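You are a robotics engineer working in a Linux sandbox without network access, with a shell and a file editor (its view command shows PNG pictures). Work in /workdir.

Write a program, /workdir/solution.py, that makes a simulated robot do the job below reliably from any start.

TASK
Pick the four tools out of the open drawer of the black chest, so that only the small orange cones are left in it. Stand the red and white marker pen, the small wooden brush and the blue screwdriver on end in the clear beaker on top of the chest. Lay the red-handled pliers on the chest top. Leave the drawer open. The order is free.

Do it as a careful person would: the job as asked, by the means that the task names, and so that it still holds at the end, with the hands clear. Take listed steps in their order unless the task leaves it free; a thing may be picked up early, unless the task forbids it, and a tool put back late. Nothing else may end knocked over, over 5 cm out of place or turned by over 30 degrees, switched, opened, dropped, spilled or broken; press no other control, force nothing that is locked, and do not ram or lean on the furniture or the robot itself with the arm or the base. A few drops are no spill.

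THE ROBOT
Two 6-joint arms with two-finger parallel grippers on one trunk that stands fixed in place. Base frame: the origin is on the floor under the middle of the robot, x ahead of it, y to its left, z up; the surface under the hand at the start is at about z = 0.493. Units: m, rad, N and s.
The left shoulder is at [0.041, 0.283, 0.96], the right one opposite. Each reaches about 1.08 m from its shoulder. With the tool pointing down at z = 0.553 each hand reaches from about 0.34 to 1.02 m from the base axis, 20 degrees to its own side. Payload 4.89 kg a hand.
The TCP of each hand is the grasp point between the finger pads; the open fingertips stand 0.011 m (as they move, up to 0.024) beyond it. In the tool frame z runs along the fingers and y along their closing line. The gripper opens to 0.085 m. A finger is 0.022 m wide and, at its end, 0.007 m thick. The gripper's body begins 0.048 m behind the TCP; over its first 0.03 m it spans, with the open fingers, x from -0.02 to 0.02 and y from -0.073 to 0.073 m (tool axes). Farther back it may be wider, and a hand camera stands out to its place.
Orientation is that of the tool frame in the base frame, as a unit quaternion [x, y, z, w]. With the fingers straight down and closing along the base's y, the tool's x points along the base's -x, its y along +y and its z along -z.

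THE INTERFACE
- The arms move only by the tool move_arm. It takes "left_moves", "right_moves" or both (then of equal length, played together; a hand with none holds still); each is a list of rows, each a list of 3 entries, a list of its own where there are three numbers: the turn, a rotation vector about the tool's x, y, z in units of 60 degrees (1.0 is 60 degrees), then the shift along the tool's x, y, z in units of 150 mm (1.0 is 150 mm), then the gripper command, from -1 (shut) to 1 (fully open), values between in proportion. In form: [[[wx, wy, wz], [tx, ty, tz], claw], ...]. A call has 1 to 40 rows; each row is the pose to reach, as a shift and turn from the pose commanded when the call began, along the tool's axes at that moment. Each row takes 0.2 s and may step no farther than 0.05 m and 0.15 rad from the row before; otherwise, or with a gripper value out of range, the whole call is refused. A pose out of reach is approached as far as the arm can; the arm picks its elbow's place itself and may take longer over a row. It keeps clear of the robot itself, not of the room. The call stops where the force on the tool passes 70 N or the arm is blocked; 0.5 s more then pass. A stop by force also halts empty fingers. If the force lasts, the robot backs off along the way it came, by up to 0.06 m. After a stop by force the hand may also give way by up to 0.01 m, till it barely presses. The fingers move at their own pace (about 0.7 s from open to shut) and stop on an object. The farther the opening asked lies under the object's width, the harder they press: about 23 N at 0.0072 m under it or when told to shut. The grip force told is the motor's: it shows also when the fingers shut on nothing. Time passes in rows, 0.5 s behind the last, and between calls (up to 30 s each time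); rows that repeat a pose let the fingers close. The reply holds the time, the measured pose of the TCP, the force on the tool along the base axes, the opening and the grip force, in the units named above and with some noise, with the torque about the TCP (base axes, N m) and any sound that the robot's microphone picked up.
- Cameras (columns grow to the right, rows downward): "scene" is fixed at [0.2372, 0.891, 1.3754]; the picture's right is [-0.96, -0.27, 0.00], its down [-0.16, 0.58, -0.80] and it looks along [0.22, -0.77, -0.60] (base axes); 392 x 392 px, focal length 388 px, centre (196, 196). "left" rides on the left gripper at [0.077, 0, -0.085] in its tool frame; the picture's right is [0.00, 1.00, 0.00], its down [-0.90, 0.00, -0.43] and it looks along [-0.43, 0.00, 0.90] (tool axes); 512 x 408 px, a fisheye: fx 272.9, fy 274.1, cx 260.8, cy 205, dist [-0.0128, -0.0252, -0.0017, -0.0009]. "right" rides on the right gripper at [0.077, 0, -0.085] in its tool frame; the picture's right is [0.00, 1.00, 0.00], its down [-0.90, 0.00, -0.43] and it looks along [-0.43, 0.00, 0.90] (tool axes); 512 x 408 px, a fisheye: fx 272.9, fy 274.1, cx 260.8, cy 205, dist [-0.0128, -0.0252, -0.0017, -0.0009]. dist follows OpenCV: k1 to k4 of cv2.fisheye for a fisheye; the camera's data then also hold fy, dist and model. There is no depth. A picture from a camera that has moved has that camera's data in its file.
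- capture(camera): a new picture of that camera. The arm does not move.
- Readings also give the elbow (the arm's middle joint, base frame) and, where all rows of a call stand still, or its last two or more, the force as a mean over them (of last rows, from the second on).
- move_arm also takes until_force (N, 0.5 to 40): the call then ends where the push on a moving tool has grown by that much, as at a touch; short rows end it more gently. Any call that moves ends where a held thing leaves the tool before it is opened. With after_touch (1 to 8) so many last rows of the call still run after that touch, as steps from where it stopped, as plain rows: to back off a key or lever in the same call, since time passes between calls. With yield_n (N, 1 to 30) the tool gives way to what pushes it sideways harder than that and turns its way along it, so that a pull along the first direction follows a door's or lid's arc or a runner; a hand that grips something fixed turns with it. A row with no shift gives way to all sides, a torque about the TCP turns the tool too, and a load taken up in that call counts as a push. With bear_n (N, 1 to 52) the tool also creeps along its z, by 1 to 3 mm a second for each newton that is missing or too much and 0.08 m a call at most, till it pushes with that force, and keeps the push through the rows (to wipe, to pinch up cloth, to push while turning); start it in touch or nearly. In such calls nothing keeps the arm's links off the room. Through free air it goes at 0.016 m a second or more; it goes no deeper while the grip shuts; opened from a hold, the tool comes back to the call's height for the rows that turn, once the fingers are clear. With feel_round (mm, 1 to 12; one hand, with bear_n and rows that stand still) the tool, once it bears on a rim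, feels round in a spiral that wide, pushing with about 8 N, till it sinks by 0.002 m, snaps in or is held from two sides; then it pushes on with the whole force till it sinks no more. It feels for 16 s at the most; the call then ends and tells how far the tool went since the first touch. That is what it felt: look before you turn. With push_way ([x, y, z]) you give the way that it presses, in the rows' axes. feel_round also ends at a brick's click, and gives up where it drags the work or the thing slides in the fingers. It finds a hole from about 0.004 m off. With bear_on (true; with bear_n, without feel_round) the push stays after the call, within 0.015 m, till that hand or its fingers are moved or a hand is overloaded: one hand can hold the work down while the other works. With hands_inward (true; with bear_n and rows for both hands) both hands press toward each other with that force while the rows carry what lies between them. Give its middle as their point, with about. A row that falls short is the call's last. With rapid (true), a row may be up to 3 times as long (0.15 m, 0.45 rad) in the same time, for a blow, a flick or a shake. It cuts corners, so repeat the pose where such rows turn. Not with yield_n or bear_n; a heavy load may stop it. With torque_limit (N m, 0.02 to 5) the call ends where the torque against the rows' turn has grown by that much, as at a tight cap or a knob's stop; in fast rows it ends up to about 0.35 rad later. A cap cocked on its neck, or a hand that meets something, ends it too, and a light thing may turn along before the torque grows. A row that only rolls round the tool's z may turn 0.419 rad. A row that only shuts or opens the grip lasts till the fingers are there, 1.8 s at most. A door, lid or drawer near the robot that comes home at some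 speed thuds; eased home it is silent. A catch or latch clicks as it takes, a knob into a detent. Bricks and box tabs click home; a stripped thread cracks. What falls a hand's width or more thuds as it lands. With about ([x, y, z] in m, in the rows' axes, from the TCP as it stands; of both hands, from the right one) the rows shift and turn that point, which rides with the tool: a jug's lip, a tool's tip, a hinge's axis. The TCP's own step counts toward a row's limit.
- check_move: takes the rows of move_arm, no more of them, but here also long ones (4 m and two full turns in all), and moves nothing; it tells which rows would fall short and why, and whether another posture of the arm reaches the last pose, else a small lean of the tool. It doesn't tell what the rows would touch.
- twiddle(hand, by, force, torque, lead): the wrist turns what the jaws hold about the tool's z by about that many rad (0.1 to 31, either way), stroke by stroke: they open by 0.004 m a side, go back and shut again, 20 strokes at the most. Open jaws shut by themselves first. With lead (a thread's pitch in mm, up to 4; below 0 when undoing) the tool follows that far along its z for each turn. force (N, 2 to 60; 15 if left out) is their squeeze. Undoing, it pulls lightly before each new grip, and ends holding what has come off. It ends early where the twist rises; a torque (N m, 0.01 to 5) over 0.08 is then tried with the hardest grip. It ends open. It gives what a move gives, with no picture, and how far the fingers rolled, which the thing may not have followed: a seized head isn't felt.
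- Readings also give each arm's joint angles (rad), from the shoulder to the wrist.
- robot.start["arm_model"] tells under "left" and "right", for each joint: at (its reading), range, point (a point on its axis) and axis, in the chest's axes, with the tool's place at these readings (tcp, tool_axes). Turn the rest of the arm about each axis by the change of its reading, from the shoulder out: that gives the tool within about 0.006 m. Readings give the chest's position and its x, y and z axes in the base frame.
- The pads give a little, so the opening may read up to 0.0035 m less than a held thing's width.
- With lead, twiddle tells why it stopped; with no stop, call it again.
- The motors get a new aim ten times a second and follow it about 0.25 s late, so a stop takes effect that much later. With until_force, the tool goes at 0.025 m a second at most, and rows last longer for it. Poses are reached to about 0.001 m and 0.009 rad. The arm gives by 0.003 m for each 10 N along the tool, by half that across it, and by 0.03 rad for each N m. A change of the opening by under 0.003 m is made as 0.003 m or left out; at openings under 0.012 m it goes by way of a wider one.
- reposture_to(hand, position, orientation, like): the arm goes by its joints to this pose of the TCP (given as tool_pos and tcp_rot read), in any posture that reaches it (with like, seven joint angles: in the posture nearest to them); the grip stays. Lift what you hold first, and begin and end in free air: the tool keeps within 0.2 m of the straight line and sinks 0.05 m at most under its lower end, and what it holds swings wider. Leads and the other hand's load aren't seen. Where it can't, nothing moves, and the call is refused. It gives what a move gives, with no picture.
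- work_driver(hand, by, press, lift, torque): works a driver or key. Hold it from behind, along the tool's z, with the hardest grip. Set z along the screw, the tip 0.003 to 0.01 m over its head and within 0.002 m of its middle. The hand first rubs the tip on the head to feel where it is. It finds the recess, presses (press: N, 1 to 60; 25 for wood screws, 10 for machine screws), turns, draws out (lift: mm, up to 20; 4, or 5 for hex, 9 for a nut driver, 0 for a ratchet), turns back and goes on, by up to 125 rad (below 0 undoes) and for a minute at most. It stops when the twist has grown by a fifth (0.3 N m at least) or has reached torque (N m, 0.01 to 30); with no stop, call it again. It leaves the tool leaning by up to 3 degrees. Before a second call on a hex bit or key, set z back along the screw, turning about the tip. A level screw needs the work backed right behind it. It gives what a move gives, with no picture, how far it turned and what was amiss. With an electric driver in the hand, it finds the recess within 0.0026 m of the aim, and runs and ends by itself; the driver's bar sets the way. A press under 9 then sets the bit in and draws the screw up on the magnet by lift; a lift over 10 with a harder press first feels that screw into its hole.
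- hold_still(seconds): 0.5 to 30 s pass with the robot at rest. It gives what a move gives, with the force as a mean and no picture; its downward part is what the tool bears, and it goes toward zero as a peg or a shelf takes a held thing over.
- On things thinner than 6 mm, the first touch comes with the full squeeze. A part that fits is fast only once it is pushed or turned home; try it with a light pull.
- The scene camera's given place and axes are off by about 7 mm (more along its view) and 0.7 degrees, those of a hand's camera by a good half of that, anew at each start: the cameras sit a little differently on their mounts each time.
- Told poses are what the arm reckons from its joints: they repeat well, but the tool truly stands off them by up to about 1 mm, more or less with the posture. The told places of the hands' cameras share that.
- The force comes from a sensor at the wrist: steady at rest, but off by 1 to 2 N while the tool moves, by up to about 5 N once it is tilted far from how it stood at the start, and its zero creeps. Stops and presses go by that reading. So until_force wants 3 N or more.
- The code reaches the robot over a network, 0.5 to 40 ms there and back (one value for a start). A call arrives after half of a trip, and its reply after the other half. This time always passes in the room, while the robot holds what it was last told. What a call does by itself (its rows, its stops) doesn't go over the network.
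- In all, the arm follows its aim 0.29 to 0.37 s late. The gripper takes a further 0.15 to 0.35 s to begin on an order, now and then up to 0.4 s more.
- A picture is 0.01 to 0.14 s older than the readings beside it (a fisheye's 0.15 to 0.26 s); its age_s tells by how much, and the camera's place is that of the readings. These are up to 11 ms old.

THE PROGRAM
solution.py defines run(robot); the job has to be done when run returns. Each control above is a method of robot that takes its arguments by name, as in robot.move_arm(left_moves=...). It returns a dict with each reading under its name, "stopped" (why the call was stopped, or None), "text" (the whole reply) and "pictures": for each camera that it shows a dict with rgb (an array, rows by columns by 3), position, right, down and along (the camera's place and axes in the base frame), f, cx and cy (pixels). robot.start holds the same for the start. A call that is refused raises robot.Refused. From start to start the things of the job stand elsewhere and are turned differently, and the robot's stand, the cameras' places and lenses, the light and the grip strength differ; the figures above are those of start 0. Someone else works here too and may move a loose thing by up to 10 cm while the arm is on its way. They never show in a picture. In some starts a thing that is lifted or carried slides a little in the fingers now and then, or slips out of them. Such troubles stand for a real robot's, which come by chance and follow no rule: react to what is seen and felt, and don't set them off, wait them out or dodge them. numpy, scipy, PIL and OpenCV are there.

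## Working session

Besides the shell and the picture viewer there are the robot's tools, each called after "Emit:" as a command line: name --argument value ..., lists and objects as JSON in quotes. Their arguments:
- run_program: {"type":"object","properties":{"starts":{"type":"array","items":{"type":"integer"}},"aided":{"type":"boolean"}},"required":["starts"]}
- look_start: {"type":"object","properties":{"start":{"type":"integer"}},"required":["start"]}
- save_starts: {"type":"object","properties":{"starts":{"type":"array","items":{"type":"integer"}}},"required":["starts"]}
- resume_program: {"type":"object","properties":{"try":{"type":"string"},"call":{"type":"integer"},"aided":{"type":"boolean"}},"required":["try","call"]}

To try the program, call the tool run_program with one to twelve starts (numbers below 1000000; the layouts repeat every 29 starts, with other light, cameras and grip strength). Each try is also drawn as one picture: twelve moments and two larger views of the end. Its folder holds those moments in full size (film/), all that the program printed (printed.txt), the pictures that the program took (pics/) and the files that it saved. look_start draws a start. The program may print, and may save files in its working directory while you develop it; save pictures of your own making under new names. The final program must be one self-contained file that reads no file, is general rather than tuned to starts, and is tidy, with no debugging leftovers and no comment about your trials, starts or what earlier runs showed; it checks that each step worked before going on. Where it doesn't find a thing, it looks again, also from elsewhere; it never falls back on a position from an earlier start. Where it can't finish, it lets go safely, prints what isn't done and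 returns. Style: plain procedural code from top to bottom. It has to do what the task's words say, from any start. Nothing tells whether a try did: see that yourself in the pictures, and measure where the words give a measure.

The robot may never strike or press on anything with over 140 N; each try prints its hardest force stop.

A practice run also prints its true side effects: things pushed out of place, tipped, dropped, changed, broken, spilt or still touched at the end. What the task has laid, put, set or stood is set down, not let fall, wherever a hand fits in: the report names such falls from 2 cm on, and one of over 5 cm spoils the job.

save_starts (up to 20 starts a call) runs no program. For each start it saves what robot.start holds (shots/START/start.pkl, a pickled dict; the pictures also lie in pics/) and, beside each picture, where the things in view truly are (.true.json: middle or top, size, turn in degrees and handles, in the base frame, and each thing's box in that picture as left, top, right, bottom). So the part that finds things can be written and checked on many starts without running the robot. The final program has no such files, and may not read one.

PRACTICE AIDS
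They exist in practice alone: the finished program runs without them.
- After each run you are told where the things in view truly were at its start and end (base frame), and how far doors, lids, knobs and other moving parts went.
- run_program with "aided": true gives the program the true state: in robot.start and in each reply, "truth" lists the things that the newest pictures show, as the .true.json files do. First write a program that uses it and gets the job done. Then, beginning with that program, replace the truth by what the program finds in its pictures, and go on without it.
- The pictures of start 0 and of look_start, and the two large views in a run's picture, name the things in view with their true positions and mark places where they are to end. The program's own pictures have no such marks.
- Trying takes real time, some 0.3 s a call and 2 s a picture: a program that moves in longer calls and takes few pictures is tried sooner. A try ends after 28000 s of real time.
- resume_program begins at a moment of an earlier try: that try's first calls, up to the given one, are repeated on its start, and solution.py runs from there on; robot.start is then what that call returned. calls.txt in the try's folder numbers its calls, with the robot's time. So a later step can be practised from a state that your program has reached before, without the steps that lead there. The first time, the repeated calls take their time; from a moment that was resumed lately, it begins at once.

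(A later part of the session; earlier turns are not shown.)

```bash
cd /workdir && sed -n 1,620p solution.py
```

```text
"""Clear four tools out of an open drawer: three stand in a beaker, the pliers lie on the chest top.

The program finds the chest, calibrates the hand cameras on the cones, and then works on one tool at a
time: look, plan against a model of the hand and the furniture, act, and check by grip and by sight.
Last, it puts back any cone that a falling tool has knocked away.
"""
import functools
import itertools
from types import SimpleNamespace as Record

import cv2
import numpy as np
from scipy import fft
from scipy.ndimage import map_coordinates
from scipy.optimize import least_squares, linear_sum_assignment, minimize
from scipy.spatial.transform import Rotation

UP = np.array([0.0, 0.0, 1.0])
HANDS = ("right", "left")
CELL = 0.001
GLARE = 0.004  # by so much the white drawer looks wider than it is from high above

# The furniture, in m. Its frame has the origin under the middle of the chest top and x into the chest.
FLOOR, TOP = 0.493, 0.820
WALL_TOP, PANEL_TOP, OPENING_TOP = 0.602, 0.634, 0.638
CHEST_FRONT, DRAWER_DEPTH, DRAWER_WALL = -0.215, 0.352, 0.016
DRAWER_SIDE, PANEL_SIDE, TOP_SIDE = 0.593, 0.632, 0.648
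ROOM_BOXES = [
    ((-0.217, -0.650, 0.636), (0.220, 0.650, 0.800)),    # upper drawer
    ((-0.228, -0.650, 0.795), (0.220, 0.650, 0.805)),    # edge of the chest top
    ((-0.259, -0.095, 0.700), (-0.210, 0.095, 0.735)),   # upper drawer's handle
    ((-0.245, -1.200, 0.000), (0.260, -0.662, 1.115)),   # cabinet
    ((0.030, -0.268, 0.940), (0.130, 0.720, 1.560)),     # monitor
    ((-0.035, -0.025, 0.800), (0.200, 0.460, 0.832)),    # monitor's foot
    ((0.230, -2.000, 0.000), (0.400, 2.000, 2.500)),     # wall behind
    ((-2.000, 0.700, 0.000), (0.400, 0.900, 2.500)),     # wall to the left
]
BEAKER_RADIUS, BEAKER_BORE, BEAKER_RIM, BEAKER_BOTTOM, STOOD_TOP = 0.0345, 0.032, 0.914, 0.824, 0.963

# The things seen from above, as strips (u0, v0, width0, u1, v1, width1, colour), in mm, with u along the
# thing. Colours are relative to the white drawer floor.
RED, STEEL, WHITE = (0.88, 0.34, 0.34), (0.75, 0.88, 0.98), (1.22, 1.18, 1.10)
BLUE, WOOD, BLACK, ORANGE = (0.22, 0.52, 0.92), (0.68, 0.54, 0.44), (0.28, 0.25, 0.23), (1.05, 0.42, 0.28)
PLIERS_HALF = [(-85, 20.5, 12, -45, 20, 13, RED), (-45, 20, 13, -10, 17.5, 13, RED),
               (-10, 17.5, 13, 17, 14, 14, RED), (17, 13, 9, 33, 7, 9, STEEL)]
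SHAPES = {
    "cone": [(-14, 0, 28, 14, 0, 28, ORANGE), (-6, 0, 12, 6, 0, 12, (1.0, 0.58, 0.46))],
    "pliers": PLIERS_HALF + [(a, -b, c, d, -e, f, g) for a, b, c, d, e, f, g in PLIERS_HALF]
    + [(33, 0, 24, 66, 0, 24, STEEL), (66, 0, 24, 86, 0, 9, STEEL)],
    "marker": [(-69, 0, 16, -61, 0, 16, RED), (-61, 0, 16, 17, 0, 16, WHITE), (17, 0, 18.5, 68, 0, 18.5, RED)],
    "screwdriver": [(-69, 0, 12, -45, 0, 12.5, BLUE), (-45, 0, 12.5, -4, 0, 8.5, BLUE), (-4, 0, 8.5, 18, 0, 12, BLUE),
                    (18, 0, 12, 32, 0, 12, (0.25, 0.42, 0.68)), (32, 0, 12, 53, 0, 11, (0.38, 0.58, 0.92)),
                    (53, 0, 7, 60, 0, 5, (1.2, 1.1, 1.0)), (60, 0, 2, 69, 0, 2, (0.8, 0.75, 0.7))],
    "brush": [(-65, 0, 3.5, -20, 0, 8, WOOD), (-20, 0, 8, 24, 0, 7, WOOD), (24, 0, 10, 44, 0, 12, (0.65, 0.8, 0.9)),
              (44, 0, 12, 65, 0, 14, BLACK)],
}
COLOURED_MIDDLE = {"pliers": -34, "marker": 42, "screwdriver": -8}
TOP_LEVEL, WHITE_LEVEL = -0.3, 150  # what the bare top counts as, and the pixel value of white in pictures of it
# The stretch of each rod (u in mm) that shows through the beaker's wall, and its tint: log(R / G), log(G / B).
TINTS = {"marker": (20, 66, (0.95, 0.05)), "screwdriver": (-66, 20, (-0.7, -0.7)), "brush": (-45, 22, (0.38, 0.45))}
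COLOUR_EDGES = {"marker": (-69, -61, 17, 68), "screwdriver": (-69, 53), "brush": (-65, 24, 44, 65)}
COLOUR_AXES = np.float32([[0.33, 1.4, 0.0], [0.33, -1.4, 1.2], [0.33, 0.0, -1.2]])
THICKNESS = {"cone": 0.005, "pliers": 0.017, "marker": 0.018, "screwdriver": 0.012, "brush": 0.008}
CONE_HEIGHT, CONE_WAIST, CONE_WAIST_HEIGHT = 0.039, 0.015, 0.012
PLIERS_PIVOT, PLIERS_SPREAD = 0.049, 0.24
LEAST_SCORE = {FLOOR: {"cone": 0.8, "pliers": 0.7, "marker": 0.72, "screwdriver": 0.75, "brush": 0.76},
               TOP: {"cone": 0.9, "pliers": 0.72, "marker": 0.77, "screwdriver": 0.72, "brush": 0.75}}
# Where to take each tool (u in m): anywhere that carries it, and near the end that stays up in the beaker.
CARRY_SPOTS = {"pliers": (0.005, -0.015), "marker": (0.0, -0.025, -0.05, 0.04, 0.055),
               "screwdriver": (0.02, -0.03, 0.04, -0.048), "brush": (0.005, -0.018, 0.034, -0.04)}
STAND_SPOTS = {"marker": (-0.054,), "screwdriver": (-0.050,), "brush": (0.054,)}
DRAW_SPOTS = {"marker": (0.0, -0.03), "screwdriver": (0.02, -0.045), "brush": (0.034, -0.015)}
# How far from the beaker's middle a rod's foot goes, as the first, second or third rod. Round rods roll along
# the rim unless their foot is near the middle.
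FOOT_OFFSETS = {"marker": (0.003, 0.010, 0.015), "brush": (0.008, 0.011, 0.016), "screwdriver": (0.003, 0.007, 0.007)}
TOOLS = ("pliers", "marker", "brush", "screwdriver")

# The arms and hands.
UPPER_ARM, FOREARM, WRIST_OFFSET, WRIST_LINK, HAND_LENGTH = 0.425, 0.392, 0.134, 0.100, 0.242
FULL_OPENING, FINGER_HALF_WIDTH = 0.085, 0.011
FINGER_GAP = 0.0006
CAMERA_PLACE = np.array([0.077, 0.0, -0.085])
CAMERA_AXES = np.array([[0.0, -0.903, -0.430], [1.0, 0.0, 0.0], [0.0, -0.430, 0.903]])

world = Record()


class Trouble(Exception):
    """A step did not work out; the caller looks again and tries anew."""


# ---------------------------------------------------------------- geometry

def unit(v):
    return v / np.maximum(np.linalg.norm(v, axis=-1, keepdims=True), 1e-12)


def heading(yaw):
    return np.stack([np.cos(yaw), np.sin(yaw), np.zeros_like(yaw)], -1)


def angle_between(one, other):
    return np.abs((one - other + np.pi) % (2 * np.pi) - np.pi)


def turn(axis, angle):
    return Rotation.from_rotvec(np.asarray(axis, float) * angle).as_matrix()


def orient(yaw, pitch=0.0):
    """Hand with its camera side toward yaw, the fingers swung from straight down toward that side by pitch."""
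    side = heading(np.asarray(yaw, float))
    x, z = side * np.cos(pitch) + UP * np.sin(pitch), side * np.sin(pitch) - UP * np.cos(pitch)
    return np.stack([x, np.cross(z, x), z], -1)


def from_chest(points, chest=None):
    x, y, yaw, _ = world.chest if chest is None else chest
    return np.asarray(points, float) @ turn(UP, yaw).T + [x, y, 0.0]


def to_chest(points):
    x, y, yaw, _ = world.chest
    return (np.asarray(points, float) - [x, y, 0.0]) @ turn(UP, yaw)


def drawer_span():
    """The inner faces of the drawer's front and back wall, along the chest's x."""
    front = world.chest[3] + DRAWER_WALL
    return front, front + DRAWER_DEPTH


def extent(surface):
    """The low and high corner of the drawer's floor or of the chest top, in the chest's frame."""
    front, back = drawer_span()
    return np.array([(front, -DRAWER_SIDE), (back, DRAWER_SIDE)] if surface == FLOOR else [(-0.22, -0.64), (0.2, 0.64)])


def project(picture, points):
    """Pixels of base-frame points; those outside the lens's field land far off the picture."""
    local = (np.asarray(points, float) - picture.position) @ picture.axes
    radius = np.maximum(np.hypot(local[..., 0], local[..., 1]), 1e-9)
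    angle = np.arctan2(radius, local[..., 2])
    k1, k2, k3, k4 = picture.dist
    square = angle * angle
    bent = angle * (1 + square * (k1 + square * (k2 + square * (k3 + square * k4))))
    scale = np.where(angle < 1.02, bent, 100.0) / radius
    return local[..., :2] * scale[..., None] * picture.focal + picture.centre


# ---------------------------------------------------------------- the arm's shape and its clearance

def finger_reach(opening):
    """How far the fingertips stand beyond the TCP; they swing on links."""
    return np.sqrt(0.0575 ** 2 - (opening / 2 - 0.0057) ** 2) - 0.033


@functools.lru_cache(maxsize=256)
def hand_spheres(opening):
    """The hand as spheres (x, y, z, radius) in the tool frame, and how many of the first are finger pads."""
    half, tip = opening / 2, finger_reach(opening)
    pads, rest = [], []
    for side in (-1, 1):
        pads += [(x, side * (half + 0.0035), tip - 0.0035, 0.0036) for x in (-0.008, -0.003, 0.003, 0.008)]
        pads += [(x, side * (half + 0.006), tip - back, 0.0064)
                 for x in (-0.005, 0.005) for back in (0.010, 0.020, 0.031)]
        joint = np.array([half + 0.022, tip - 0.046])
        crank = np.array([0.059, -0.062 - 0.27 * opening])
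        for y, z in np.linspace(joint, crank, 5):
            rest += [(x, side * y, z, 0.009) for x in (-0.006, 0.006)]
        for y, z in np.linspace([half + 0.008, tip - 0.044], [0.013, -0.070], 3):
            rest += [(x, side * y, z, 0.008) for x in (-0.012, 0.012)]
    rest += [(0.0, y, -0.068, 0.021) for y in (-0.02, 0.0, 0.02)]
    rest += [(0.027 * np.cos(a), 0.027 * np.sin(a), -0.100, 0.012) for a in np.arange(8) * np.pi / 4]
    rest += [(0.0, 0.0, -back, 0.040) for back in np.arange(0.125, 0.20, 0.018)]
    rest += [(0.0, 0.0, -back, 0.044) for back in (0.215, 0.24, 0.262)]
    rest += [(-0.044, y, -back, 0.014) for y in (-0.008, 0.008) for back in (0.086, 0.110)]
    rest += [(0.050, 0.0, -0.110, 0.013), (0.080, 0.0, -0.095, 0.024)]
    return np.array(pads + rest), len(pads)


def wrist_frame(hand, places, pointing):
    """For TCP places and finger directions: the wrist's middle, the arm plane's normal, the wrist link's way."""
    wrist = places - HAND_LENGTH * pointing
    out = wrist - world.base[hand]
    offset = WRIST_OFFSET if hand == "right" else -WRIST_OFFSET
    swing = np.arctan2(out[:, 1], out[:, 0]) - np.arcsin(offset / np.maximum(np.hypot(out[:, 0], out[:, 1]), 0.14))
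    normal = np.stack([-np.sin(swing), np.cos(swing), 0 * swing], 1)
    return wrist, normal, unit(np.cross(pointing, normal)), offset


def twist_of(hand, places, frames):
    """The angle of the last joint."""
    _, _, link, _ = wrist_frame(hand, places, frames[:, :, 2])
    return np.arctan2((link * frames[:, :, 1]).sum(1), -(link * frames[:, :, 0]).sum(1))


def frames_of(hand, places, pointing, twist):
    _, _, link, _ = wrist_frame(hand, places, pointing)
    x = -link * np.cos(twist)[:, None] - np.cross(pointing, link) * np.sin(twist)[:, None]
    return np.stack([x, np.cross(pointing, x), pointing], 2)


def posture(hand, places, frames):
    """Whether the arm reaches each pose with its elbow up, and its links as sphere middles and radii."""
    pointing, base = frames[:, :, 2], world.base[hand]
    wrist, normal, link, offset = wrist_frame(hand, places, pointing)
    ahead = np.cross(normal, UP)
    knee = wrist - WRIST_LINK * link
    forearm_end = knee - offset * normal
    out, rise = ((forearm_end - base) * ahead).sum(1), forearm_end[:, 2] - base[2]
    cosine = (out ** 2 + rise ** 2 - UPPER_ARM ** 2 - FOREARM ** 2) / (2 * UPPER_ARM * FOREARM)
    bend = np.arccos(np.clip(cosine, -1, 1))
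    lift = np.arctan2(out, rise) - np.arctan2(FOREARM * np.sin(bend), UPPER_ARM + FOREARM * np.cos(bend))
    nod = lift + bend + np.arctan2(link[:, 2], (link * ahead).sum(1))
    elbow = base + UPPER_ARM * (np.sin(lift)[:, None] * ahead + np.cos(lift)[:, None] * UP)
    reached = ((bend > 0.25) & (bend < 2.7) & (lift < 1.85) & (nod > -1.0) & (nod < 4.2) & (out > 0.15)
               & (np.abs((normal * pointing).sum(1)) < 0.92) & (np.abs(twist_of(hand, places, frames)) < 2.95))
    links = [(wrist, knee, 3, 0.050), (knee, forearm_end, 4, 0.068), (forearm_end, elbow, 9, 0.056),
             (elbow, elbow + offset * normal, 3, 0.065)]
    middles = np.concatenate([np.linspace(a, b, n, axis=1) for a, b, n, _ in links], 1)
    return reached, middles, np.concatenate([np.full(n, r) for _, _, n, r in links])


@functools.lru_cache(maxsize=None)
def outline(name):
    """A thing as a chain of discs (u, v, radius) in m."""
    discs = []
    for u0, v0, w0, u1, v1, w1, _ in SHAPES[name]:
        inset = min((w0 + w1) / 8, (u1 - u0) / 2)
        discs += list(np.linspace((u0 + inset, v0, w0 / 2), (u1 - inset, v1, w1 / 2), 2 + int((u1 - u0) / 12)))
    return np.array(discs) / 1000


def splay(u, v, spread):
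    """How far a point of the pliers' handles moves outward when they stand open by this slope."""
    return np.sign(v) * spread * np.maximum(PLIERS_PIVOT - u, 0)


def lay_out(thing, points):
    """Base-frame places of points (u, v) of a lying thing, at its middle height."""
    u, v = np.asarray(points, float)[..., :1], np.asarray(points, float)[..., 1:2]
    return thing.place + u * heading(thing.yaw) + (v + splay(u, v, thing.spread)) * heading(thing.yaw + np.pi / 2)


def posts(without=()):
    """The loose things as upright cylinders (x, y, radius, top)."""
    rows = [(9.0, 9.0, 0.0, 0.0)]
    for cone in world.cones:
        if not any(cone is other for other in without):
            rows += [(*cone.place[:2], 0.021, FLOOR + 0.005), (*cone.place[:2], 0.012, FLOOR + CONE_HEIGHT)]
    for name, thing in world.lying.items():
        if name not in without:
            discs = outline(name)
            top = thing.place[2] + THICKNESS[name] / 2
            rows += [(x, y, r, top) for (x, y, _), r in zip(lay_out(thing, discs), discs[:, 2])]
    if world.beaker is not None and "beaker" not in without:
        rows.append((*world.beaker[:2], 0.048, STOOD_TOP))
    return np.array(rows)


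def furniture():
    """Boxes (low corner, high corner) in the chest's frame. The first two are the surfaces that things lie on."""
    front, back = drawer_span()
    side, wall = DRAWER_SIDE, DRAWER_WALL
    return np.array([
        ((front, -side, 0.0), (back, side, FLOOR)),
        ((-0.226, -0.65, 0.80), (0.22, 0.65, TOP)),
        ((front - wall - 0.019, -0.65, 0.0), (front - wall, 0.65, PANEL_TOP)),
        ((front - wall, -side, 0.0), (front, side, WALL_TOP)),
        ((back, -side, 0.0), (0.22, side, OPENING_TOP)),
        ((front - wall, -side - wall, 0.0), (back, -side, WALL_TOP)),
        ((front - wall, side, 0.0), (back, side + wall, WALL_TOP)),
    ] + ROOM_BOXES)


def box_gaps(points, boxes):
    beyond = np.maximum(boxes[:, 0] - points[..., None, :], points[..., None, :] - boxes[:, 1])
    return np.linalg.norm(np.maximum(beyond, 0), axis=-1) + np.minimum(beyond.max(-1), 0)


def post_gaps(points, columns):
    aside = np.hypot(points[..., 0, None] - columns[:, 0], points[..., 1, None] - columns[:, 1]) - columns[:, 2]
    above = points[..., 2, None] - columns[:, 3]
    return np.hypot(np.maximum(aside, 0), np.maximum(above, 0)) + np.minimum(np.maximum(aside, above), 0)


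def parking(hand):
    """The pose, high up and aside, in which a hand waits while the other works."""
    base = world.base[hand]
    return np.array([base[0] + 0.40, base[1] * 1.15, base[2] + 0.2]), orient(np.pi)


def clearance(hand, places, frames, opening, without=(), load=None, touching=False):
    """The least gap between the arm (with its load's spheres) and all else, for each pose; -1 if out of reach.
< truncated lines 296-320 >
..._other, to_self))
    return result


# ---------------------------------------------------------------- moving

def pose_of(hand):
    return np.array(world.reading[hand + "_tool_pos"]), Rotation.from_quat(world.reading[hand + "_tcp_rot"]).as_matrix()


def opening_of(hand):
    return world.reading[hand + "_gripper_width"]


def bulk_of(hand):
    """The hand's present opening, and the spheres of what it holds or None."""
    held = world.held.get(hand)
    return round(max(opening_of(hand), world.asked[hand]), 3), held.spheres if held else None


def follow(hand, places, frames, **options):
    """Send the poses as rows. Returns why the robot stopped early, or None."""
    claw = float(np.clip(2 * world.asked[hand] / FULL_OPENING - 1, -1, 1))
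    first = 0
    while first < len(places):
        here, frame = pose_of(hand)
        rows = []
        for place, goal in zip(places[first:first + 40], frames[first:first + 40]):
            swing = Rotation.from_matrix(frame.T @ goal).as_rotvec()
            if rows and np.linalg.norm(swing) > 2.8:
                break
            rows.append([(swing / (np.pi / 3)).tolist(), ((place - here) @ frame / 0.15).tolist(), claw])
        first += len(rows)
        world.reading = world.robot.move_arm(**{hand + "_moves": rows}, **options)
        if world.reading["stopped"]:
            if hand in world.held and "left the tool" in world.reading["stopped"]:
                world.held[hand].slipped = True
            return world.reading["stopped"]
        if np.linalg.norm(pose_of(hand)[0] - places[first - 1]) > 0.008:
            return "fell short"
    return None


def stretch(hand, start, end, step, turn_step):
    """Poses along a straight line, with the last joint turning evenly; start and end are (place, pointing, twist)."""
    angle = np.arccos(np.clip(start[1] @ end[1], -1, 1)) + abs(end[2] - start[2])
    count = int(np.ceil(max(np.linalg.norm(end[0] - start[0]) / step, angle / turn_step, 1e-6)))
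    share = np.arange(1, count + 1) / count
    places = start[0] + np.outer(share, end[0] - start[0])
    pointing = unit(start[1] + np.outer(share, end[1] - start[1]))
    return places, frames_of(hand, places, pointing, start[2] + share * (end[2] - start[2]))


def route(hand, stations, step, turn_step):
    legs = [stretch(hand, a, b, step, turn_step) for a, b in zip(stations, stations[1:])]
    return np.vstack([leg[0] for leg in legs]), np.vstack([leg[1] for leg in legs])


def station(hand, place, frame):
    return np.asarray(place, float), frame[:, 2], twist_of(hand, np.reshape(place, (1, 3)), frame[None])[0]


def slide(hand, place, frame=None, step=0.01, **options):
    """A short straight move in rows of the given length."""
    here, own = pose_of(hand)
    swing = Rotation.from_matrix(own.T @ (own if frame is None else frame)).as_rotvec()
    count = int(np.ceil(max(np.linalg.norm(place - here) / step, np.linalg.norm(swing) / min(8 * step, 0.1), 1e-6)))
    share = np.arange(1, count + 1) / count
    frames = own @ Rotation.from_rotvec(np.outer(share, swing)).as_matrix()
    return follow(hand, here + np.outer(share, place - here), frames, **options)


def set_opening(hand, opening):
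    world.asked[hand] = opening
    place, frame = pose_of(hand)
    return follow(hand, [place] * 4, [frame] * 4)


def ways_between(start, end):
    """Lists of stations from start to end: straight, or by way of higher places and the lane over the drawer."""
    def raised(stop, height, in_lane, upright):
        local = to_chest(stop[0])
        place = from_chest([drawer_span()[0] + 0.14 if in_lane else local[0], local[1], max(height, local[2])])
        return place, -UP if upright else stop[1], stop[2]

    yield [start, end]
    for height in (0.56, 0.60, 0.68, 0.76, 0.88, 1.0, 1.08, 1.2):
        for lanes in itertools.product((False, True), repeat=2):
            for upright in (False, True):
                yield [start, raised(start, height, lanes[0], upright), raised(end, height, lanes[1], upright), end]
            leave, arrive = raised(start, height, lanes[0], False), raised(end, height, lanes[1], False)
            yield [start, leave, (leave[0], end[1], end[2]), arrive, end]
            yield [start, leave, (arrive[0], start[1], start[2]), arrive, end]
            corner = from_chest([to_chest(arrive[0])[0], to_chest(leave[0])[1], arrive[0][2]])
            yield [start, leave, (corner, end[1], end[2]), arrive, end]


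def carrying_risk(points):
    """A cost for a load's way over the cones, beside the furniture, or low near the beaker."""
    local = to_chest(points)
    risky = (local[:, 0] < drawer_span()[0] + 0.03) | (np.abs(local[:, 1]) > DRAWER_SIDE)
    for cone in world.cones:
        risky |= np.linalg.norm(points[:, :2] - cone.place[:2], axis=1) < 0.06 + 0.15 * (points[:, 2] - FLOOR)
    risky |= (np.linalg.norm(points[:, :2] - world.beaker[:2], axis=1) < 0.15) & (points[:, 2] < STOOD_TOP)
    return 0.1 * risky.sum()


def plan_travel(hand, place, frame):
    """The shortest way that keeps well clear, or None. Near its ends it may be as tight as they are."""
    opening, load = bulk_of(hand)
    here, own = pose_of(hand)
    start, end = station(hand, here, own), station(hand, place, frame)
    ends = clearance(hand, [here, place], [own, frame], opening, load=load)
    if ends[1] < 0:
        return None
    ways = []
    for stations in ways_between(start, end):
        places, frames = route(hand, stations, 0.025, 0.15)
        cost = 0.025 * len(places)
        if load is not None:
            cost += np.mean([carrying_risk(places + frames @ point) for point in load[[0, -1], :3]])
        ways.append((cost, stations, places, frames))
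    ways.sort(key=lambda way: way[0])
    for margin in (0.025, 0.010):
        for _, stations, places, frames in ways:
            needed = np.minimum.reduce([np.full(len(places), margin),
                                        max(ends[0], 0) - 0.002 + 0.1 * np.linalg.norm(places - here, axis=1),
                                        ends[1] - 0.002 + 0.1 * np.linalg.norm(places - place, axis=1)])
            needed[:3] = np.minimum(needed[:3], ends[0] - 0.002)
            if (clearance(hand, places[::4], frames[::4], opening, load=load) >= needed[::4]).all() \
                    and (clearance(hand, places, frames, opening, load=load) >= needed).all():
                return stations
    return None


def hover(places, frames):
    return places + 0.03 * UP - 0.06 * frames[..., 2]


def back_off(hand):
    place, frame = pose_of(hand)
    if slide(hand, hover(place, frame), step=0.005, until_force=8):
        slide(hand, pose_of(hand)[0] - 0.06 * frame[:, 2], step=0.005, until_force=8)


def travel(hand, place, frame, opening=None):
    """Go to a pose through free air; the fingers narrow before the way or widen after it."""
    if opening is not None and opening < world.asked[hand] - 0.002:
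        set_opening(hand, opening)
    stations = plan_travel(hand, place, frame)
    if stations is None and -0.5 < clearance(hand, *pose_of(hand), bulk_of(hand)[0], load=bulk_of(hand)[1])[0] < 0.005:
        back_off(hand)
        stations = plan_travel(hand, place, frame)
    if stations is None:
        raise Trouble(f"no free way for the {hand} hand")
    steps = np.array((0.02, 0.07) if hand in world.held else (0.03, 0.09))
    _, frames = route(hand, stations, *steps)
    fastest_turn = np.linalg.norm(np.diff(frames, axis=0), axis=(1, 2)).max(initial=0.01) / np.sqrt(2)
    stopped = follow(hand, *route(hand, stations, *steps * min(0.13 / fastest_turn, 1)))
    if stopped:
        raise Trouble(f"the {hand} hand stopped on its way: {stopped}")
    if opening is not None and opening > world.asked[hand] + 0.002:
        set_opening(hand, opening)


def park(hand):
    if np.linalg.norm(pose_of(hand)[0] - parking(hand)[0]) > 0.02:
        travel(hand, *parking(hand))


def park_both():
    for hand in sorted(HANDS, key=lambda hand: hand != world.active):
        park(hand)


def bring(hand, place, frame, opening=None):
    park(HANDS[hand == "right"])
    world.active = hand
    travel(hand, place, frame, opening)


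# ---------------------------------------------------------------- seeing

def as_picture(hand, data, opening):
    """A hand's picture with its camera, and a mask of the pixels that the hand and its load leave clear."""
    picture = Record(hand=hand, rgb=data["rgb"], dist=data["dist"], told_position=np.array(data["position"]),
                     told_axes=np.stack([data["right"], data["down"], data["along"]], 1),
                     focal=np.array([data["f"], data["fy"]]), centre=np.array([data["cx"], data["cy"]]))
    remount(picture, world.mount[hand])
    spheres, _ = hand_spheres(round(opening, 3))
    fingers = uncovered(picture, spheres[spheres[:, 2] > -0.07], 4 if world.mount[hand].any() else 12)
    load = uncovered(picture, world.held[hand].spheres if hand in world.held else np.zeros((0, 4)), 6)
    picture.clear = np.pad((np.minimum.accumulate(fingers) & load)[3:-3, 3:-3], 3)
    return picture


def uncovered(picture, spheres, margin):
    """Which pixels lie more than a margin away from these spheres of the tool frame."""
    points = picture.told_position + (spheres[:, :3] - CAMERA_PLACE) @ CAMERA_AXES @ picture.told_axes.T
    radii = margin + 1.1 * picture.focal[0] * spheres[:, 3] / np.linalg.norm(points - picture.position, axis=1)
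    mask = np.ones(picture.rgb.shape[:2], np.uint8)
    for (column, row), radius in zip(project(picture, points), radii):
        cv2.circle(mask, (int(column), int(row)), int(radius), 0, -1)
    return mask


def remount(picture, mount):
    """Apply the camera's mounting error (a shift and a turn in its own axes) to its told pose."""
    picture.position = picture.told_position + picture.told_axes @ mount[:3]
    picture.axes = picture.told_axes @ turn(mount[3:], 1.0)
    return picture


def snap(hand):
    """A picture from a hand at rest; pictures lag behind the readings."""
    world.reading = world.robot.hold_still(seconds=0.5)
    reply = world.robot.capture(camera=hand)
    return as_picture(hand, reply["pictures"][hand], opening_of(hand))


def in_view(picture, pixels):
    cells = np.clip(pixels, 0, np.array(picture.clear.shape[::-1]) - 1).astype(int)
    return picture.clear[cells[..., 1], cells[..., 0]] > 0


def sample(image, pixels):
    return map_coordinates(image, [pixels[..., 1], pixels[..., 0]], order=1, mode="nearest")


def chest_contrast(chest, pictures, gap):
    """How well the white drawer's front, back and sides, and the black chest's ends, lie on edges in the pictures.

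    Each edge is given by its points and a step from them toward the brighter side."""
    along, across = np.linspace(-0.58, 0.58, 40), np.linspace(chest[3] + 0.02, CHEST_FRONT - 0.06, 12)
    total = np.zeros(4)
    for picture in pictures:
        before_panel = picture.position[0] < chest[0] + chest[3]
        edges = [(0, [(chest[3], y, PANEL_TOP if before_panel else WALL_TOP) for y in along], (gap, 0, 0)),
                 (1, [(CHEST_FRONT + GLARE, y, OPENING_TOP) for y in along], (-gap, 0, 0))]
        for side in (-1, 1):
            step = np.array([0, side * gap, 0])
            edges += [(2, [(x, side * (DRAWER_SIDE + DRAWER_WALL), WALL_TOP) for x in across], -step),
                      (3, [(x, side * TOP_SIDE, TOP) for x in np.linspace(CHEST_FRONT, 0.0, 12)], step),
                      (3, [(chest[3] - 0.01, side * PANEL_SIDE, PANEL_TOP)], np.outer([1, 2, 3], step))]
        for kind, points, step in edges:
            pixels = project(picture, from_chest([np.add(points, step), np.subtract(points, step)], chest))
            bright, dark = sample(picture.whiteness, pixels)
            total[kind] += (np.tanh(bright - dark) * in_view(picture, pixels).all(0)).mean()
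    return total


def find_chest(pictures, guess=None):
    """The chest's x, y and yaw, and where the drawer's front panel is along the chest's x."""
    for picture in pictures:
        picture.whiteness = np.log(cv2.GaussianBlur(picture.rgb.astype(np.float32), (0, 0), 0.8).min(2) + 12)
    if guess is None:
        pulled_out = CHEST_FRONT - 0.322
        grid = [(x, y, 0.0, pulled_out) for x in np.arange(0.7, 1.3, 0.01) for y in (0.0, 0.3)]
        guess = max(grid, key=lambda chest: chest_contrast(chest, pictures, 0.012)[:2].prod()
                    * (chest_contrast(chest, pictures, 0.012)[0] > 0))
        grid = [(guess[0], y, 0.0, pulled_out) for y in np.arange(-0.3, 0.7, 0.006)]
        guess = max(grid, key=lambda chest: chest_contrast(chest, pictures, 0.012).sum())
    for gap, weights in ((0.010, (1, 1, 1, 0.5)), (0.004, (1, 1, 1, 0))):
        simplex = np.vstack([guess, guess + np.eye(4) * gap])
        guess = minimize(lambda chest: -chest_contrast(chest, pictures, gap) @ weights, guess, method="Nelder-Mead",
                         options=dict(initial_simplex=simplex, xatol=2e-4, fatol=1e-3)).x
    return guess


def plan_view(picture, height, low, high):
    """The picture laid flat on a level plane at 1 mm a cell, rows along the chest's x; and which cells it sees."""
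    local = np.stack(np.meshgrid(np.arange(low[0], high[0], CELL), np.arange(low[1], high[1], CELL), height,
                                 indexing="ij"), -1)[:, :, 0]
    pixels = project(picture, from_chest(local)).astype(np.float32)
    image = cv2.remap(picture.rgb, pixels[..., 0], pixels[..., 1], cv2.INTER_LINEAR, borderMode=cv2.BORDER_REPLICATE)
    eye = to_chest(picture.position)
    rays = local[::4, ::4] - eye + 1e-9
    hidden = np.zeros(rays.shape[:2], bool)
    for corner, far_corner in furniture()[2:]:
        a, b = (corner - eye) / rays, (far_corner - eye) / rays
        enters, leaves = np.minimum(a, b).max(-1), np.maximum(a, b).min(-1)
        hidden |= (enters < leaves) & (leaves > 0) & (enters < 1 - 0.03 / (eye[2] - height))
    hidden = hidden.repeat(4, 0).repeat(4, 1)[:len(image), :image.shape[1]]
    return image, in_view(picture, pixels) & ~hidden


def contrast_view(picture, surface):
    """A plan view of a surface: three layers of its difference from the bare surface, and one of what is seen."""
    eye, height = to_chest(picture.position), surface + 0.005
    sight, border = 1.4 * (eye[2] - surface), 0.03 if surface == FLOOR else 0.0
    low, high = extent(surface)
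    low, high = np.maximum(low - border, (-9, eye[1] - sight)), np.minimum(high + border, (9, eye[1] + sight))
    image, seen = plan_view(picture, height, low, high)
    bare = cv2.medianBlur(image, 75).astype(np.float32)
    if surface == FLOOR:
        contrast = np.clip((image - bare) / (bare + 4), -1, 0.4)
    else:
        covered = np.clip(3 * np.linalg.norm((image - bare) / (bare + 30), axis=2, keepdims=True) - 0.4, 0, 1)
        light = WHITE_LEVEL + 0.7 * (bare - bare.min(2, keepdims=True))
        contrast = covered * (np.minimum(image / light, 1.15) - TOP_LEVEL)
        seen = seen.astype(np.uint8)
```

```bash
cd /workdir && sed -n 1330,1713p solution.py
```

```text
            plan.goal = thing.place + 0.025 * way
            return plan
    return None


def standing_pose(grip, bearing, foot, lean):
    """The TCP's pose with the held tool's far end at foot and its top leaning by the level vector lean (rad)."""
    slant = np.arctan2(grip.along[2], grip.along[0])
    frame = turn(np.cross(UP, lean), 1.0) @ orient(bearing + np.pi, slant - np.pi / 2)
    return foot - frame @ grip.foot, frame


def plan_stand(grip, held_back=0.0):
    """How to stand a held tool in the beaker, leaning toward the rim apart from the others; or None.

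    The plan's poses: over the beaker's mouth, in its mouth, and standing. Where room or reach is short, the rod's
    top is held back toward the robot on the way in."""
    centre, radius, taken = world.beaker * [1, 1, 0], THICKNESS[grip.name] / 2, list(world.stood.values())
    rim = world.beaker + BEAKER_RADIUS * heading(np.linspace(0, 2 * np.pi, 48))
    obstacles = np.vstack([rim] + [centre + heading(side) * (0.028 + 0.2 * (z - BEAKER_RIM)) + z * UP
                                   for side in taken for z in np.linspace(BEAKER_RIM, STOOD_TOP - 0.006, 5)])
    sizes = np.where(np.arange(len(obstacles)) < len(rim), 0.002, 0.008)
    release = grip.width + (0.022, 0.014, 0.010)[len(taken)]
    hand_parts, _ = hand_spheres(release)
    off_centre = min(FOOT_OFFSETS[grip.name][len(taken)] + 0.004 * len(world.blocked), 0.024 - radius)
    lean = (BEAKER_BORE - radius - 0.004 - off_centre) / (BEAKER_RIM - BEAKER_BOTTOM)
    out = centre - world.base[grip.hand]
    plans = []
    for bearing in np.arctan2(out[1], out[0]) + np.radians([0, 15, -15, 30, -30, 45, -45, 60, -60]):
        for side in bearing + np.radians(np.arange(0, 360, 30)):
            aside, back = off_centre * heading(side), -held_back * heading(bearing)
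            poses = [standing_pose(grip, bearing, centre + 0.6 * aside + (STOOD_TOP + 0.015) * UP, back),
                     standing_pose(grip, bearing, centre + 0.6 * aside + (BEAKER_RIM - 0.01) * UP, back),
                     standing_pose(grip, bearing, centre + aside + BEAKER_BOTTOM * UP, lean * heading(side))]
            parts = poses[-1][0] + hand_parts[:, :3] @ poses[-1][1].T
            near = (np.linalg.norm(parts[:, None] - obstacles, axis=2) - hand_parts[:, 3:] - sizes).min()
            apart = min([angle_between(side, other + np.pi * across) + 0.7 * across
                         for other in taken for across in (0, 1)], default=0)
            retried = sum(max(1 - angle_between(side, other), 0) for other in world.blocked)
            off_far_side = abs(angle_between(side, bearing) - 1.0) * (len(taken) < 2)
            worth = 2 * min(near, 0.008) + 0.012 * apart - 0.025 * retried - 0.01 * off_far_side
            plans.append(Record(poses=poses, side=side, bearing=bearing, near=near, worth=worth, release=release))
    places, frames = [np.array([pose[i] for plan in plans for pose in plan.poses]) for i in (0, 1)]
    rooms = clearance(grip.hand, places, frames, release, without=("beaker",)).reshape(-1, 3).min(1)
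    for plan, room in zip(plans, rooms):
        plan.worth += min(room, 0.02)
    plans = [plan for plan, room in zip(plans, rooms) if room > 0.008]
    if not plans and not held_back:
        return plan_stand(grip, 0.2)
    return max(plans, key=lambda plan: round(plan.worth, 3), default=None)


def final_grips(name):
    """The standing grips that leave the fingers most room at the beaker, and reach it even if the rod swings."""
    options = [(grip, plan.near) for grip in standing_grips(name) for plan in [plan_stand(grip)] if plan]
    options = [(grip, near) for grip, near in options if plan_stand(seated(grip, 0.0, 0.2))] or options
    enough = min(0.007, max([near for _, near in options], default=0) - 0.002)
    return [grip for grip, near in options if near > enough]


def plan_return(cone, home):
    """A hand and its poses that bring a cone home by its waist, between the other cones or else over them; or None."""
    share, shift = np.r_[0, np.linspace(0, 1, 20), 1], home.place - cone.place
    low_ways = [(bow, 0.004) for bow in (0.0, 0.03, -0.03, 0.06, -0.06, 0.1, -0.1, 0.15, -0.15)]
    for bow, lift in low_ways + [(0.0, CONE_HEIGHT + 0.006)]:
        way = cone.place + np.outer(share, shift) + bow * np.outer(np.sin(np.pi * share), np.cross(UP, unit(shift)))
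        gaps = [np.linalg.norm(way - other.place, axis=1) for other in world.cones if other is not cone]
        if any(gap[-1] < 0.036 or lift < CONE_HEIGHT and gap.min() < min(0.036, gap[0] - 0.002) for gap in gaps):
            continue
        way[:, 2] = FLOOR + CONE_WAIST_HEIGHT + np.pad(np.full(len(way) - 2, lift), 1)
        for pitch, hand, yaw in itertools.product((0.0, 0.25, -0.25, 0.5, -0.5), HANDS, np.arange(12) * np.pi / 6):
            frames = orient(np.pi + yaw + share ** 3 * turn_home(cone, home), pitch)
            places, ends = way - frames @ (0.008 * pitch, 0.0, finger_reach(CONE_WAIST)), frames[[0, -1]]
            ways_in = [(places[[0, -1]] + rise * hover(0 * UP, ends), ends) for rise in (0.15, 0.3, 0.6, 1.0)]
            if all(clearance(hand, *poses, CONE_WAIST + 0.014, without=(cone,)).min() > 0.001
                   for poses in [(places, frames)] + ways_in):
                return hand, places, frames
    return None


# ---------------------------------------------------------------- handling

def touch_down(hand, place, frame, beyond=0.005):
    """Lower the hand to a pose until it touches. Returns how far above the pose that was, or None."""
    stopped = slide(hand, place + 0.005 * UP, frame, 0.004, until_force=4) \
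        or slide(hand, place - beyond * UP, frame, 0.0008, until_force=3)
    return pose_of(hand)[0][2] - place[2] if stopped else None


def sight(hand, name):
    """Look at a tool from close by and note where it lies now. Returns how far that is from where it was."""
    before = world.lying[name]
    lose(name, before.place)
    note(snap(hand), before.surface, before)
    if name not in world.lying:
        world.doubted.append(before)
        raise Trouble(f"the {name} is not where it was")
    return displacement(world.lying[name], before)


def push(name, plan):
    hand, thing = plan.hand, world.lying[name]
    world.pushed.append((plan, thing))
    bring(hand, hover(plan.places[0], plan.frame), plan.frame, 0.0)
    for seen in spot(contrast_view(snap(hand), thing.surface), thing):
        if seen.name == name and displacement(seen, thing) > 0.015:
            lose(name, seen.place)
            raise Trouble(f"the {name} is not where it was")
    if plan.pressing:
        early = touch_down(hand, plan.places[0], plan.frame, 0.006)
        if early is not None and early < 0.005:
            places = np.linspace(plan.places[0], plan.places[-1], 18) + early * UP
            follow(hand, places, [plan.frame] * 18, bear_n=4, push_way=(-UP @ plan.frame).tolist())
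    else:
        slide(hand, plan.places[0], plan.frame, 0.003, until_force=4)
        early = pose_of(hand)[0][2] - plan.places[0][2]
        if early < THICKNESS[name] / 2:
            follow(hand, plan.places[1:] + max(early, 0) * UP, [plan.frame] * (len(plan.places) - 1), until_force=12)
            slide(hand, pose_of(hand)[0] + 0.003 * unit(plan.places[-2] - plan.places[-1]))
    back_off(hand)
    lose(name, (thing.place + plan.goal) / 2)


def has_slipped(grip):
    return grip.slipped or opening_of(grip.hand) < 0.3 * grip.width


def check_hold(grip):
    if has_slipped(grip):
        raise Trouble(f"the {grip.name} slipped out of the fingers")


def pick(grip):
    hand, name = grip.hand, grip.name
    thing = world.lying[name]
    place, frame = grip_pose(grip, thing.place, thing.yaw)
    world.failed.append((grip, thing))
    bring(hand, hover(place, frame), frame, grip.opening)
    moved = sight(hand, name)
    thing = world.lying[name]
    if moved > 0.015 or grip_room(grip, thing.place, thing.yaw)[0] < 0.001:
        raise Trouble(f"the {name} lies otherwise than planned")
    place, frame = grip_pose(grip, thing.place, thing.yaw)
    slide(hand, hover(place, frame), frame)
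    sink = FINGER_GAP - (finger_reach(grip.width) - finger_reach(grip.opening)) * frame[2, 2]
    early = touch_down(hand, place - sink * UP, frame)
    lose(name, thing.place)
    if early is None or abs(early) > 0.0035:
        back_off(hand)
        raise Trouble(f"the fingers did not meet the surface beside the {name}")
    slide(hand, place + early * UP, frame, 0.004)
    set_opening(hand, 0.0)
    if not 0.35 * grip.width < opening_of(hand) < grip.width + 0.008:
        set_opening(hand, grip.opening)
        back_off(hand)
        raise Trouble(f"the fingers missed the {name}")
    world.held[hand] = grip
    world.failed.pop()
    stopped = slide(hand, place + 0.012 * UP, frame, 0.004) or slide(hand, hover(place, frame), frame)
    check_hold(grip)
    if stopped:
        raise Trouble(f"the {name} could not be lifted")


def as_laid(grip, surface):
    """The held tool's record, as if it were let go here."""
    place, frame = pose_of(grip.hand)
    along = grip.facing * frame @ grip.along
    return Record(name=grip.name, place=place + frame @ grip.middle, yaw=np.arctan2(along[1], along[0]), spread=0.0,
                  surface=surface, score=0, seen=0, steepness=0)


def lay(grip, place, frame, surface):
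    """Set the held tool down and see that it lies there."""
    hand, name = grip.hand, grip.name
    travel(hand, hover(place, frame), frame)
    early = touch_down(hand, place, frame)
    check_hold(grip)
    if early is not None and early > 0.006:
        slide(hand, place, frame, 0.002, until_force=8)
    world.lying[name] = as_laid(grip, surface)
    set_opening(hand, grip.opening)
    del world.held[hand]
    back_off(hand)
    sight(hand, name)


def aim_at_beaker(grip):
    """Look at the beaker, wherever it stands by now, and at how the rod sits in the fingers; plan the way in."""
    plan = plan_stand(grip)
    bearings = (plan.bearing if plan else 0.0) + np.array([0.0, -0.4, 0.4])
    picture = look(grip.hand, world.beaker - 0.02 * UP, bearings + np.pi, (-42, -30, -18), (0.31, 0.35))
    if picture is None or not sight_beaker(picture, 0.12):
        picture = find_beaker(grip.hand)
    check_hold(grip)
    plan = plan_stand(seated(grip, *spot_held(picture, grip)))
    if plan is None:
        raise Trouble(f"the {grip.name} cannot be brought to the beaker")
    return plan


def lower_into_beaker(grip, plan):
    """Whether the held tool went in through the rim and down to the bottom; if not, it is drawn up again."""
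    hand, aim = grip.hand, world.beaker
    over, inside, standing = plan.poses
    travel(hand, *over)
    if not slide(hand, *inside, 0.004, until_force=3) and sight_beaker(snap(hand), 0.02, 0.17) \
            and np.linalg.norm(world.beaker - aim) < 0.009:
        early = touch_down(hand, standing[0] + 0.6 * (world.beaker - aim), standing[1], 0.02)
        if early is not None and early < (0.018 if len(world.blocked) < 3 else 0.035) and not has_slipped(grip):
            return True
        world.blocked.append(plan.side)
        slide(hand, *inside, 0.005)
    slide(hand, *over, 0.005)
    check_hold(grip)
    return False


def stand(grip):
    """Stand the held rod in the beaker. If the others hide it there, make sure that it lies nowhere near."""
    hand, name = grip.hand, grip.name
    for _ in range(4):
        plan = aim_at_beaker(grip)
        if lower_into_beaker(grip, plan):
            break
    else:
        world.tries[name] += 10
        raise Trouble(f"the {name} does not go into the beaker")
    set_opening(hand, plan.release)
    del world.held[hand]
    world.stood[name], world.blocked = plan.side, []
    place, frame = pose_of(hand)
    slide(hand, place - 0.05 * frame[:, 2], step=0.005)
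    slide(hand, place - 0.10 * frame[:, 2])
    picture = snap(hand)
    if not (sight_beaker(picture, 0.03, 0.17) and seen_standing(picture, name, 0.2) or find_standing(name)):
        if look_for(name, search_views(world.beaker)[:6]):
            del world.stood[name]
            raise Trouble(f"the {name} fell beside the beaker")


def advance(name):
    """Take the next step with a tool: deliver it if it can be gripped for that, else bring it to lie better."""
    if name not in world.lying:
        return search(name)
    thing = world.lying[name]
    finals = [] if name == "pliers" else final_grips(name)
    if name != "pliers" and not finals:
        world.tries[name] += 6
        find_beaker(nearest_hand(world.beaker))
        raise Trouble(f"there is no way to stand the {name} in the beaker")
    for grip in usable(finals, thing):
        pick(grip)
        stand(grip)
        world.done.add(name)
        return
    grips = usable(carrying_grips(thing), thing)
    upright = [grip for grip in carrying_grips(thing) if grip.pitch == 0][:1]
    onward = (TOP, [None]) if name == "pliers" else (FLOOR, finals)
    for (surface, next_grips), margin in ((onward, 0.015), (onward, 0.008), ((FLOOR, upright), 0.015)):
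        for grip in grips[:6]:
            goal = plan_lay(grip, thing, surface, next_grips, margin)
            if goal:
                pick(grip)
                lay(grip, *goal, surface)
                if surface == TOP:
                    world.done.add(name)
                return
    plan = plan_push(thing) if thing.surface == FLOOR else None
    if plan is None:
        world.tries[name] += 6
        lose(name, thing.place)
        raise Trouble(f"there is no way to get at the {name}")
    push(name, plan)


def empty_hands():
    """After trouble: note what has slipped, and lay what is still held back in the drawer."""
    for hand, grip in list(world.held.items()):
        thing = as_laid(grip, FLOOR)
        if has_slipped(grip):
            del world.held[hand]
            lose(grip.name, thing.place)
        else:
            goal = plan_lay(grip, thing, FLOOR)
            if goal is None:
                raise Trouble(f"there is no place to lay the {grip.name}")
            lay(grip, *goal, FLOOR)


def put_back(hand, places, frames):
    """Pinch a cone, lead it along its way, and set it down. The next look checks the result."""
    bring(hand, hover(places[0], frames[0]), frames[0], CONE_WAIST + 0.014)
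    if not slide(hand, places[0], frames[0], 0.004, until_force=4):
        set_opening(hand, 0.0)
        if opening_of(hand) > 0.5 * CONE_WAIST:
            follow(hand, places[1:-1], frames[1:-1], until_force=6)
            slide(hand, pose_of(hand)[0] * [1, 1, 0] + places[-1] * UP, step=0.002, until_force=4)
        set_opening(hand, CONE_WAIST + 0.014)
    back_off(hand)


# ---------------------------------------------------------------- the job

def first_pictures():
    return [as_picture(hand, world.robot.start["pictures"][hand], FULL_OPENING) for hand in HANDS]


def survey():
    """Find the chest, the beaker and what lies in the drawer, and calibrate both hand cameras."""
    world.chest, world.cones = find_chest(first_pictures()), []
    find_beaker("right")
    overviews = [calibrate(hand, target) for hand, target in zip(HANDS, drawer_overviews())]
    world.chest = find_chest(first_pictures(), world.chest)
    world.lying = {}
    for picture in overviews:
        note(picture)
    world.homes = [Record(place=cone.place.copy(), yaw=cone.yaw) for cone in world.cones]
    world.calibrated = True


def try_steps(*steps):
    """Run the steps in turn; if one does not work out, say why and leave the rest."""
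    try:
        for step in steps:
            step()
    except (Trouble, world.robot.Refused) as trouble:
        print(trouble)


def work():
    """Work on one tool at a time; one that resists is left for later."""
    while open_names := [name for name in TOOLS if name not in world.done and world.tries[name] < 40]:
        name = min(open_names, key=lambda name: world.tries[name] // 14)
        world.tries[name] += 1
        try_steps(empty_hands, functools.partial(advance, name))


def tidy_cone():
    """Check the cones, and put one that has been knocked away back where it stood."""
    find_cones()
    strays = stray_cones()
    plan = next(filter(None, itertools.starmap(plan_return, strays)), None)
    if plan:
        put_back(*plan)
    elif strays or len(world.cones) < len(world.homes):
        world.tries["cones"] += 5
        raise Trouble("a cone cannot be seen or cannot be reached")
    else:
        world.done.add("cones")


def let_go():
    """The last resort: set what is still held down on whatever lies under it."""
    for hand, grip in list(world.held.items()):
        slide(hand, pose_of(hand)[0] * [1, 1, 0] + FLOOR * UP, step=0.004, until_force=4)
        set_opening(hand, grip.opening)
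        del world.held[hand]
        back_off(hand)


def run(robot):
    world.robot, world.reading, world.active, world.calibrated = robot, robot.start, None, False
    world.base = {h: np.add(robot.start["arm_model"][h]["point"][0], robot.start["chest position"]) for h in HANDS}
    world.mount = {hand: np.zeros(6) for hand in HANDS}
    world.asked = {hand: FULL_OPENING for hand in HANDS}
    world.cones, world.homes, world.beaker, world.done = [], [], None, set()
    world.failed, world.pushed, world.blocked, world.doubted = [], [], [], []
    world.lying, world.last_seen, world.held, world.stood = {}, {}, {}, {}
    world.tries = dict.fromkeys(TOOLS + ("cones",), 0)
    for _ in range(3):
        try_steps(survey)
        if world.calibrated:
            work()
            break
    try_steps(empty_hands)
    try_steps(let_go)
    while world.calibrated and "cones" not in world.done and world.tries["cones"] < 12:
        world.tries["cones"] += 1
        try_steps(tidy_cone)
    try_steps(park_both)
    for name in world.tries:
        if name not in world.done:
            print(f"not done: the {name}")
```

```bash
cd /workdir && ls runs | tail -14; for d in $(ls -d runs/026*); do echo "== $d"; ls $d | tr '\n' ' '; echo; cat $d/printed.txt 2>/dev/null | cut -c1-170; done; cat endtile.py
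```

```text
025_start215
025_start221
026_start225
026_start226
026_start227
026_start228
026_start231
026_start232
026_start234
026_start236
026_start240
026_start243
026_start253
026_start259
== runs/026_start225
calls.txt film film.png pics printed.txt solution.py 
== runs/026_start226
calls.txt film film.png pics printed.txt solution.py 
the pliers slipped out of the fingers
the pliers slipped out of the fingers
the screwdriver slipped out of the fingers
the left hand stopped on its way: stopped in row 6 (left hand): the held thing left the tool; the commanded pose is now the measured one
the screwdriver slipped out of the fingers
== runs/026_start227
calls.txt film film.png pics printed.txt solution.py 
the marker slipped out of the fingers
the left hand stopped on its way: stopped in row 9 (left hand): the held thing left the tool; the commanded pose is now the measured one
== runs/026_start228
calls.txt film film.png pics printed.txt solution.py 
the fingers missed the pliers
the left hand stopped on its way: stopped in row 30 (left hand): the held thing left the tool; the commanded pose is now the measured one
the left hand stopped on its way: stopped in row 1 (left hand): the held thing left the tool; the commanded pose is now the measured one
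== runs/026_start231
calls.txt film film.png pics printed.txt solution.py 
== runs/026_start232
calls.txt film film.png pics printed.txt solution.py 
== runs/026_start234
calls.txt film film.png pics printed.txt solution.py 
the fingers missed the brush
== runs/026_start236
calls.txt film film.png pics printed.txt solution.py 
the right hand stopped on its way: stopped in row 8 (right hand): the held thing left the tool; the commanded pose is now the measured one
the marker slipped out of the fingers
the marker slipped out of the fingers
the left hand stopped on its way: stopped in row 10 (left hand): the held thing left the tool; the commanded pose is now the measured one
== runs/026_start240
calls.txt film film.png pics printed.txt solution.py 
the fingers missed the pliers
the left hand stopped on its way: stopped in row 4 (left hand): the held thing left the tool; the commanded pose is now the measured one
the marker is not to be seen
the marker is not to be seen
the marker is not to be seen
the marker is not to be seen
not done: the marker
not done: the cones
== runs/026_start243
calls.txt film film.png pics printed.txt solution.py 
the pliers lies otherwise than planned
== runs/026_start253
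calls.txt film film.png pics printed.txt solution.py 
== runs/026_start259
calls.txt film film.png pics printed.txt solution.py 
import sys,glob,json,os,re
import numpy as np, cv2
tag=sys.argv[1]
tiles=[]
for d in sorted(glob.glob(f'runs/{tag}_start*')):
    pics=sorted(glob.glob(d+'/pics/*.png'),key=lambda p:int(os.path.basename(p).split('_')[0]))
    im=cv2.imread(pics[int(sys.argv[2]) if len(sys.argv)>2 else -1])
    h,w=im.shape[:2]
    crop=im[60:340,140:380]
    crop=np.clip((crop/255.)**0.7*255,0,255).astype(np.uint8)
    crop=cv2.resize(crop,None,fx=1.35,fy=1.35,interpolation=cv2.INTER_CUBIC)
    cv2.putText(crop,d.split('start')[1],(5,22),0,0.7,(0,255,255),2)
    tiles.append(crop)
while len(tiles)%4: tiles.append(tiles[0]*0)
cv2.imwrite('v/end_%s.png'%tag,np.vstack([np.hstack(tiles[i:i+4]) for i in range(0,len(tiles),4)]))
```

```bash
cd /workdir && for d in runs/026_start*; do cmp -s solution.py $d/solution.py && echo "same $d" || echo "DIFFERENT $d"; done; grep -nE "open\(|pickle|imread|imwrite|truth|np\.load|np\.save" solution.py; echo "grep rc $?"
```

```text
same runs/026_start225
same runs/026_start226
same runs/026_start227
same runs/026_start228
same runs/026_start231
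same runs/026_start232
same runs/026_start234
same runs/026_start236
same runs/026_start240
same runs/026_start243
same runs/026_start253
same runs/026_start259
grep rc 1
```

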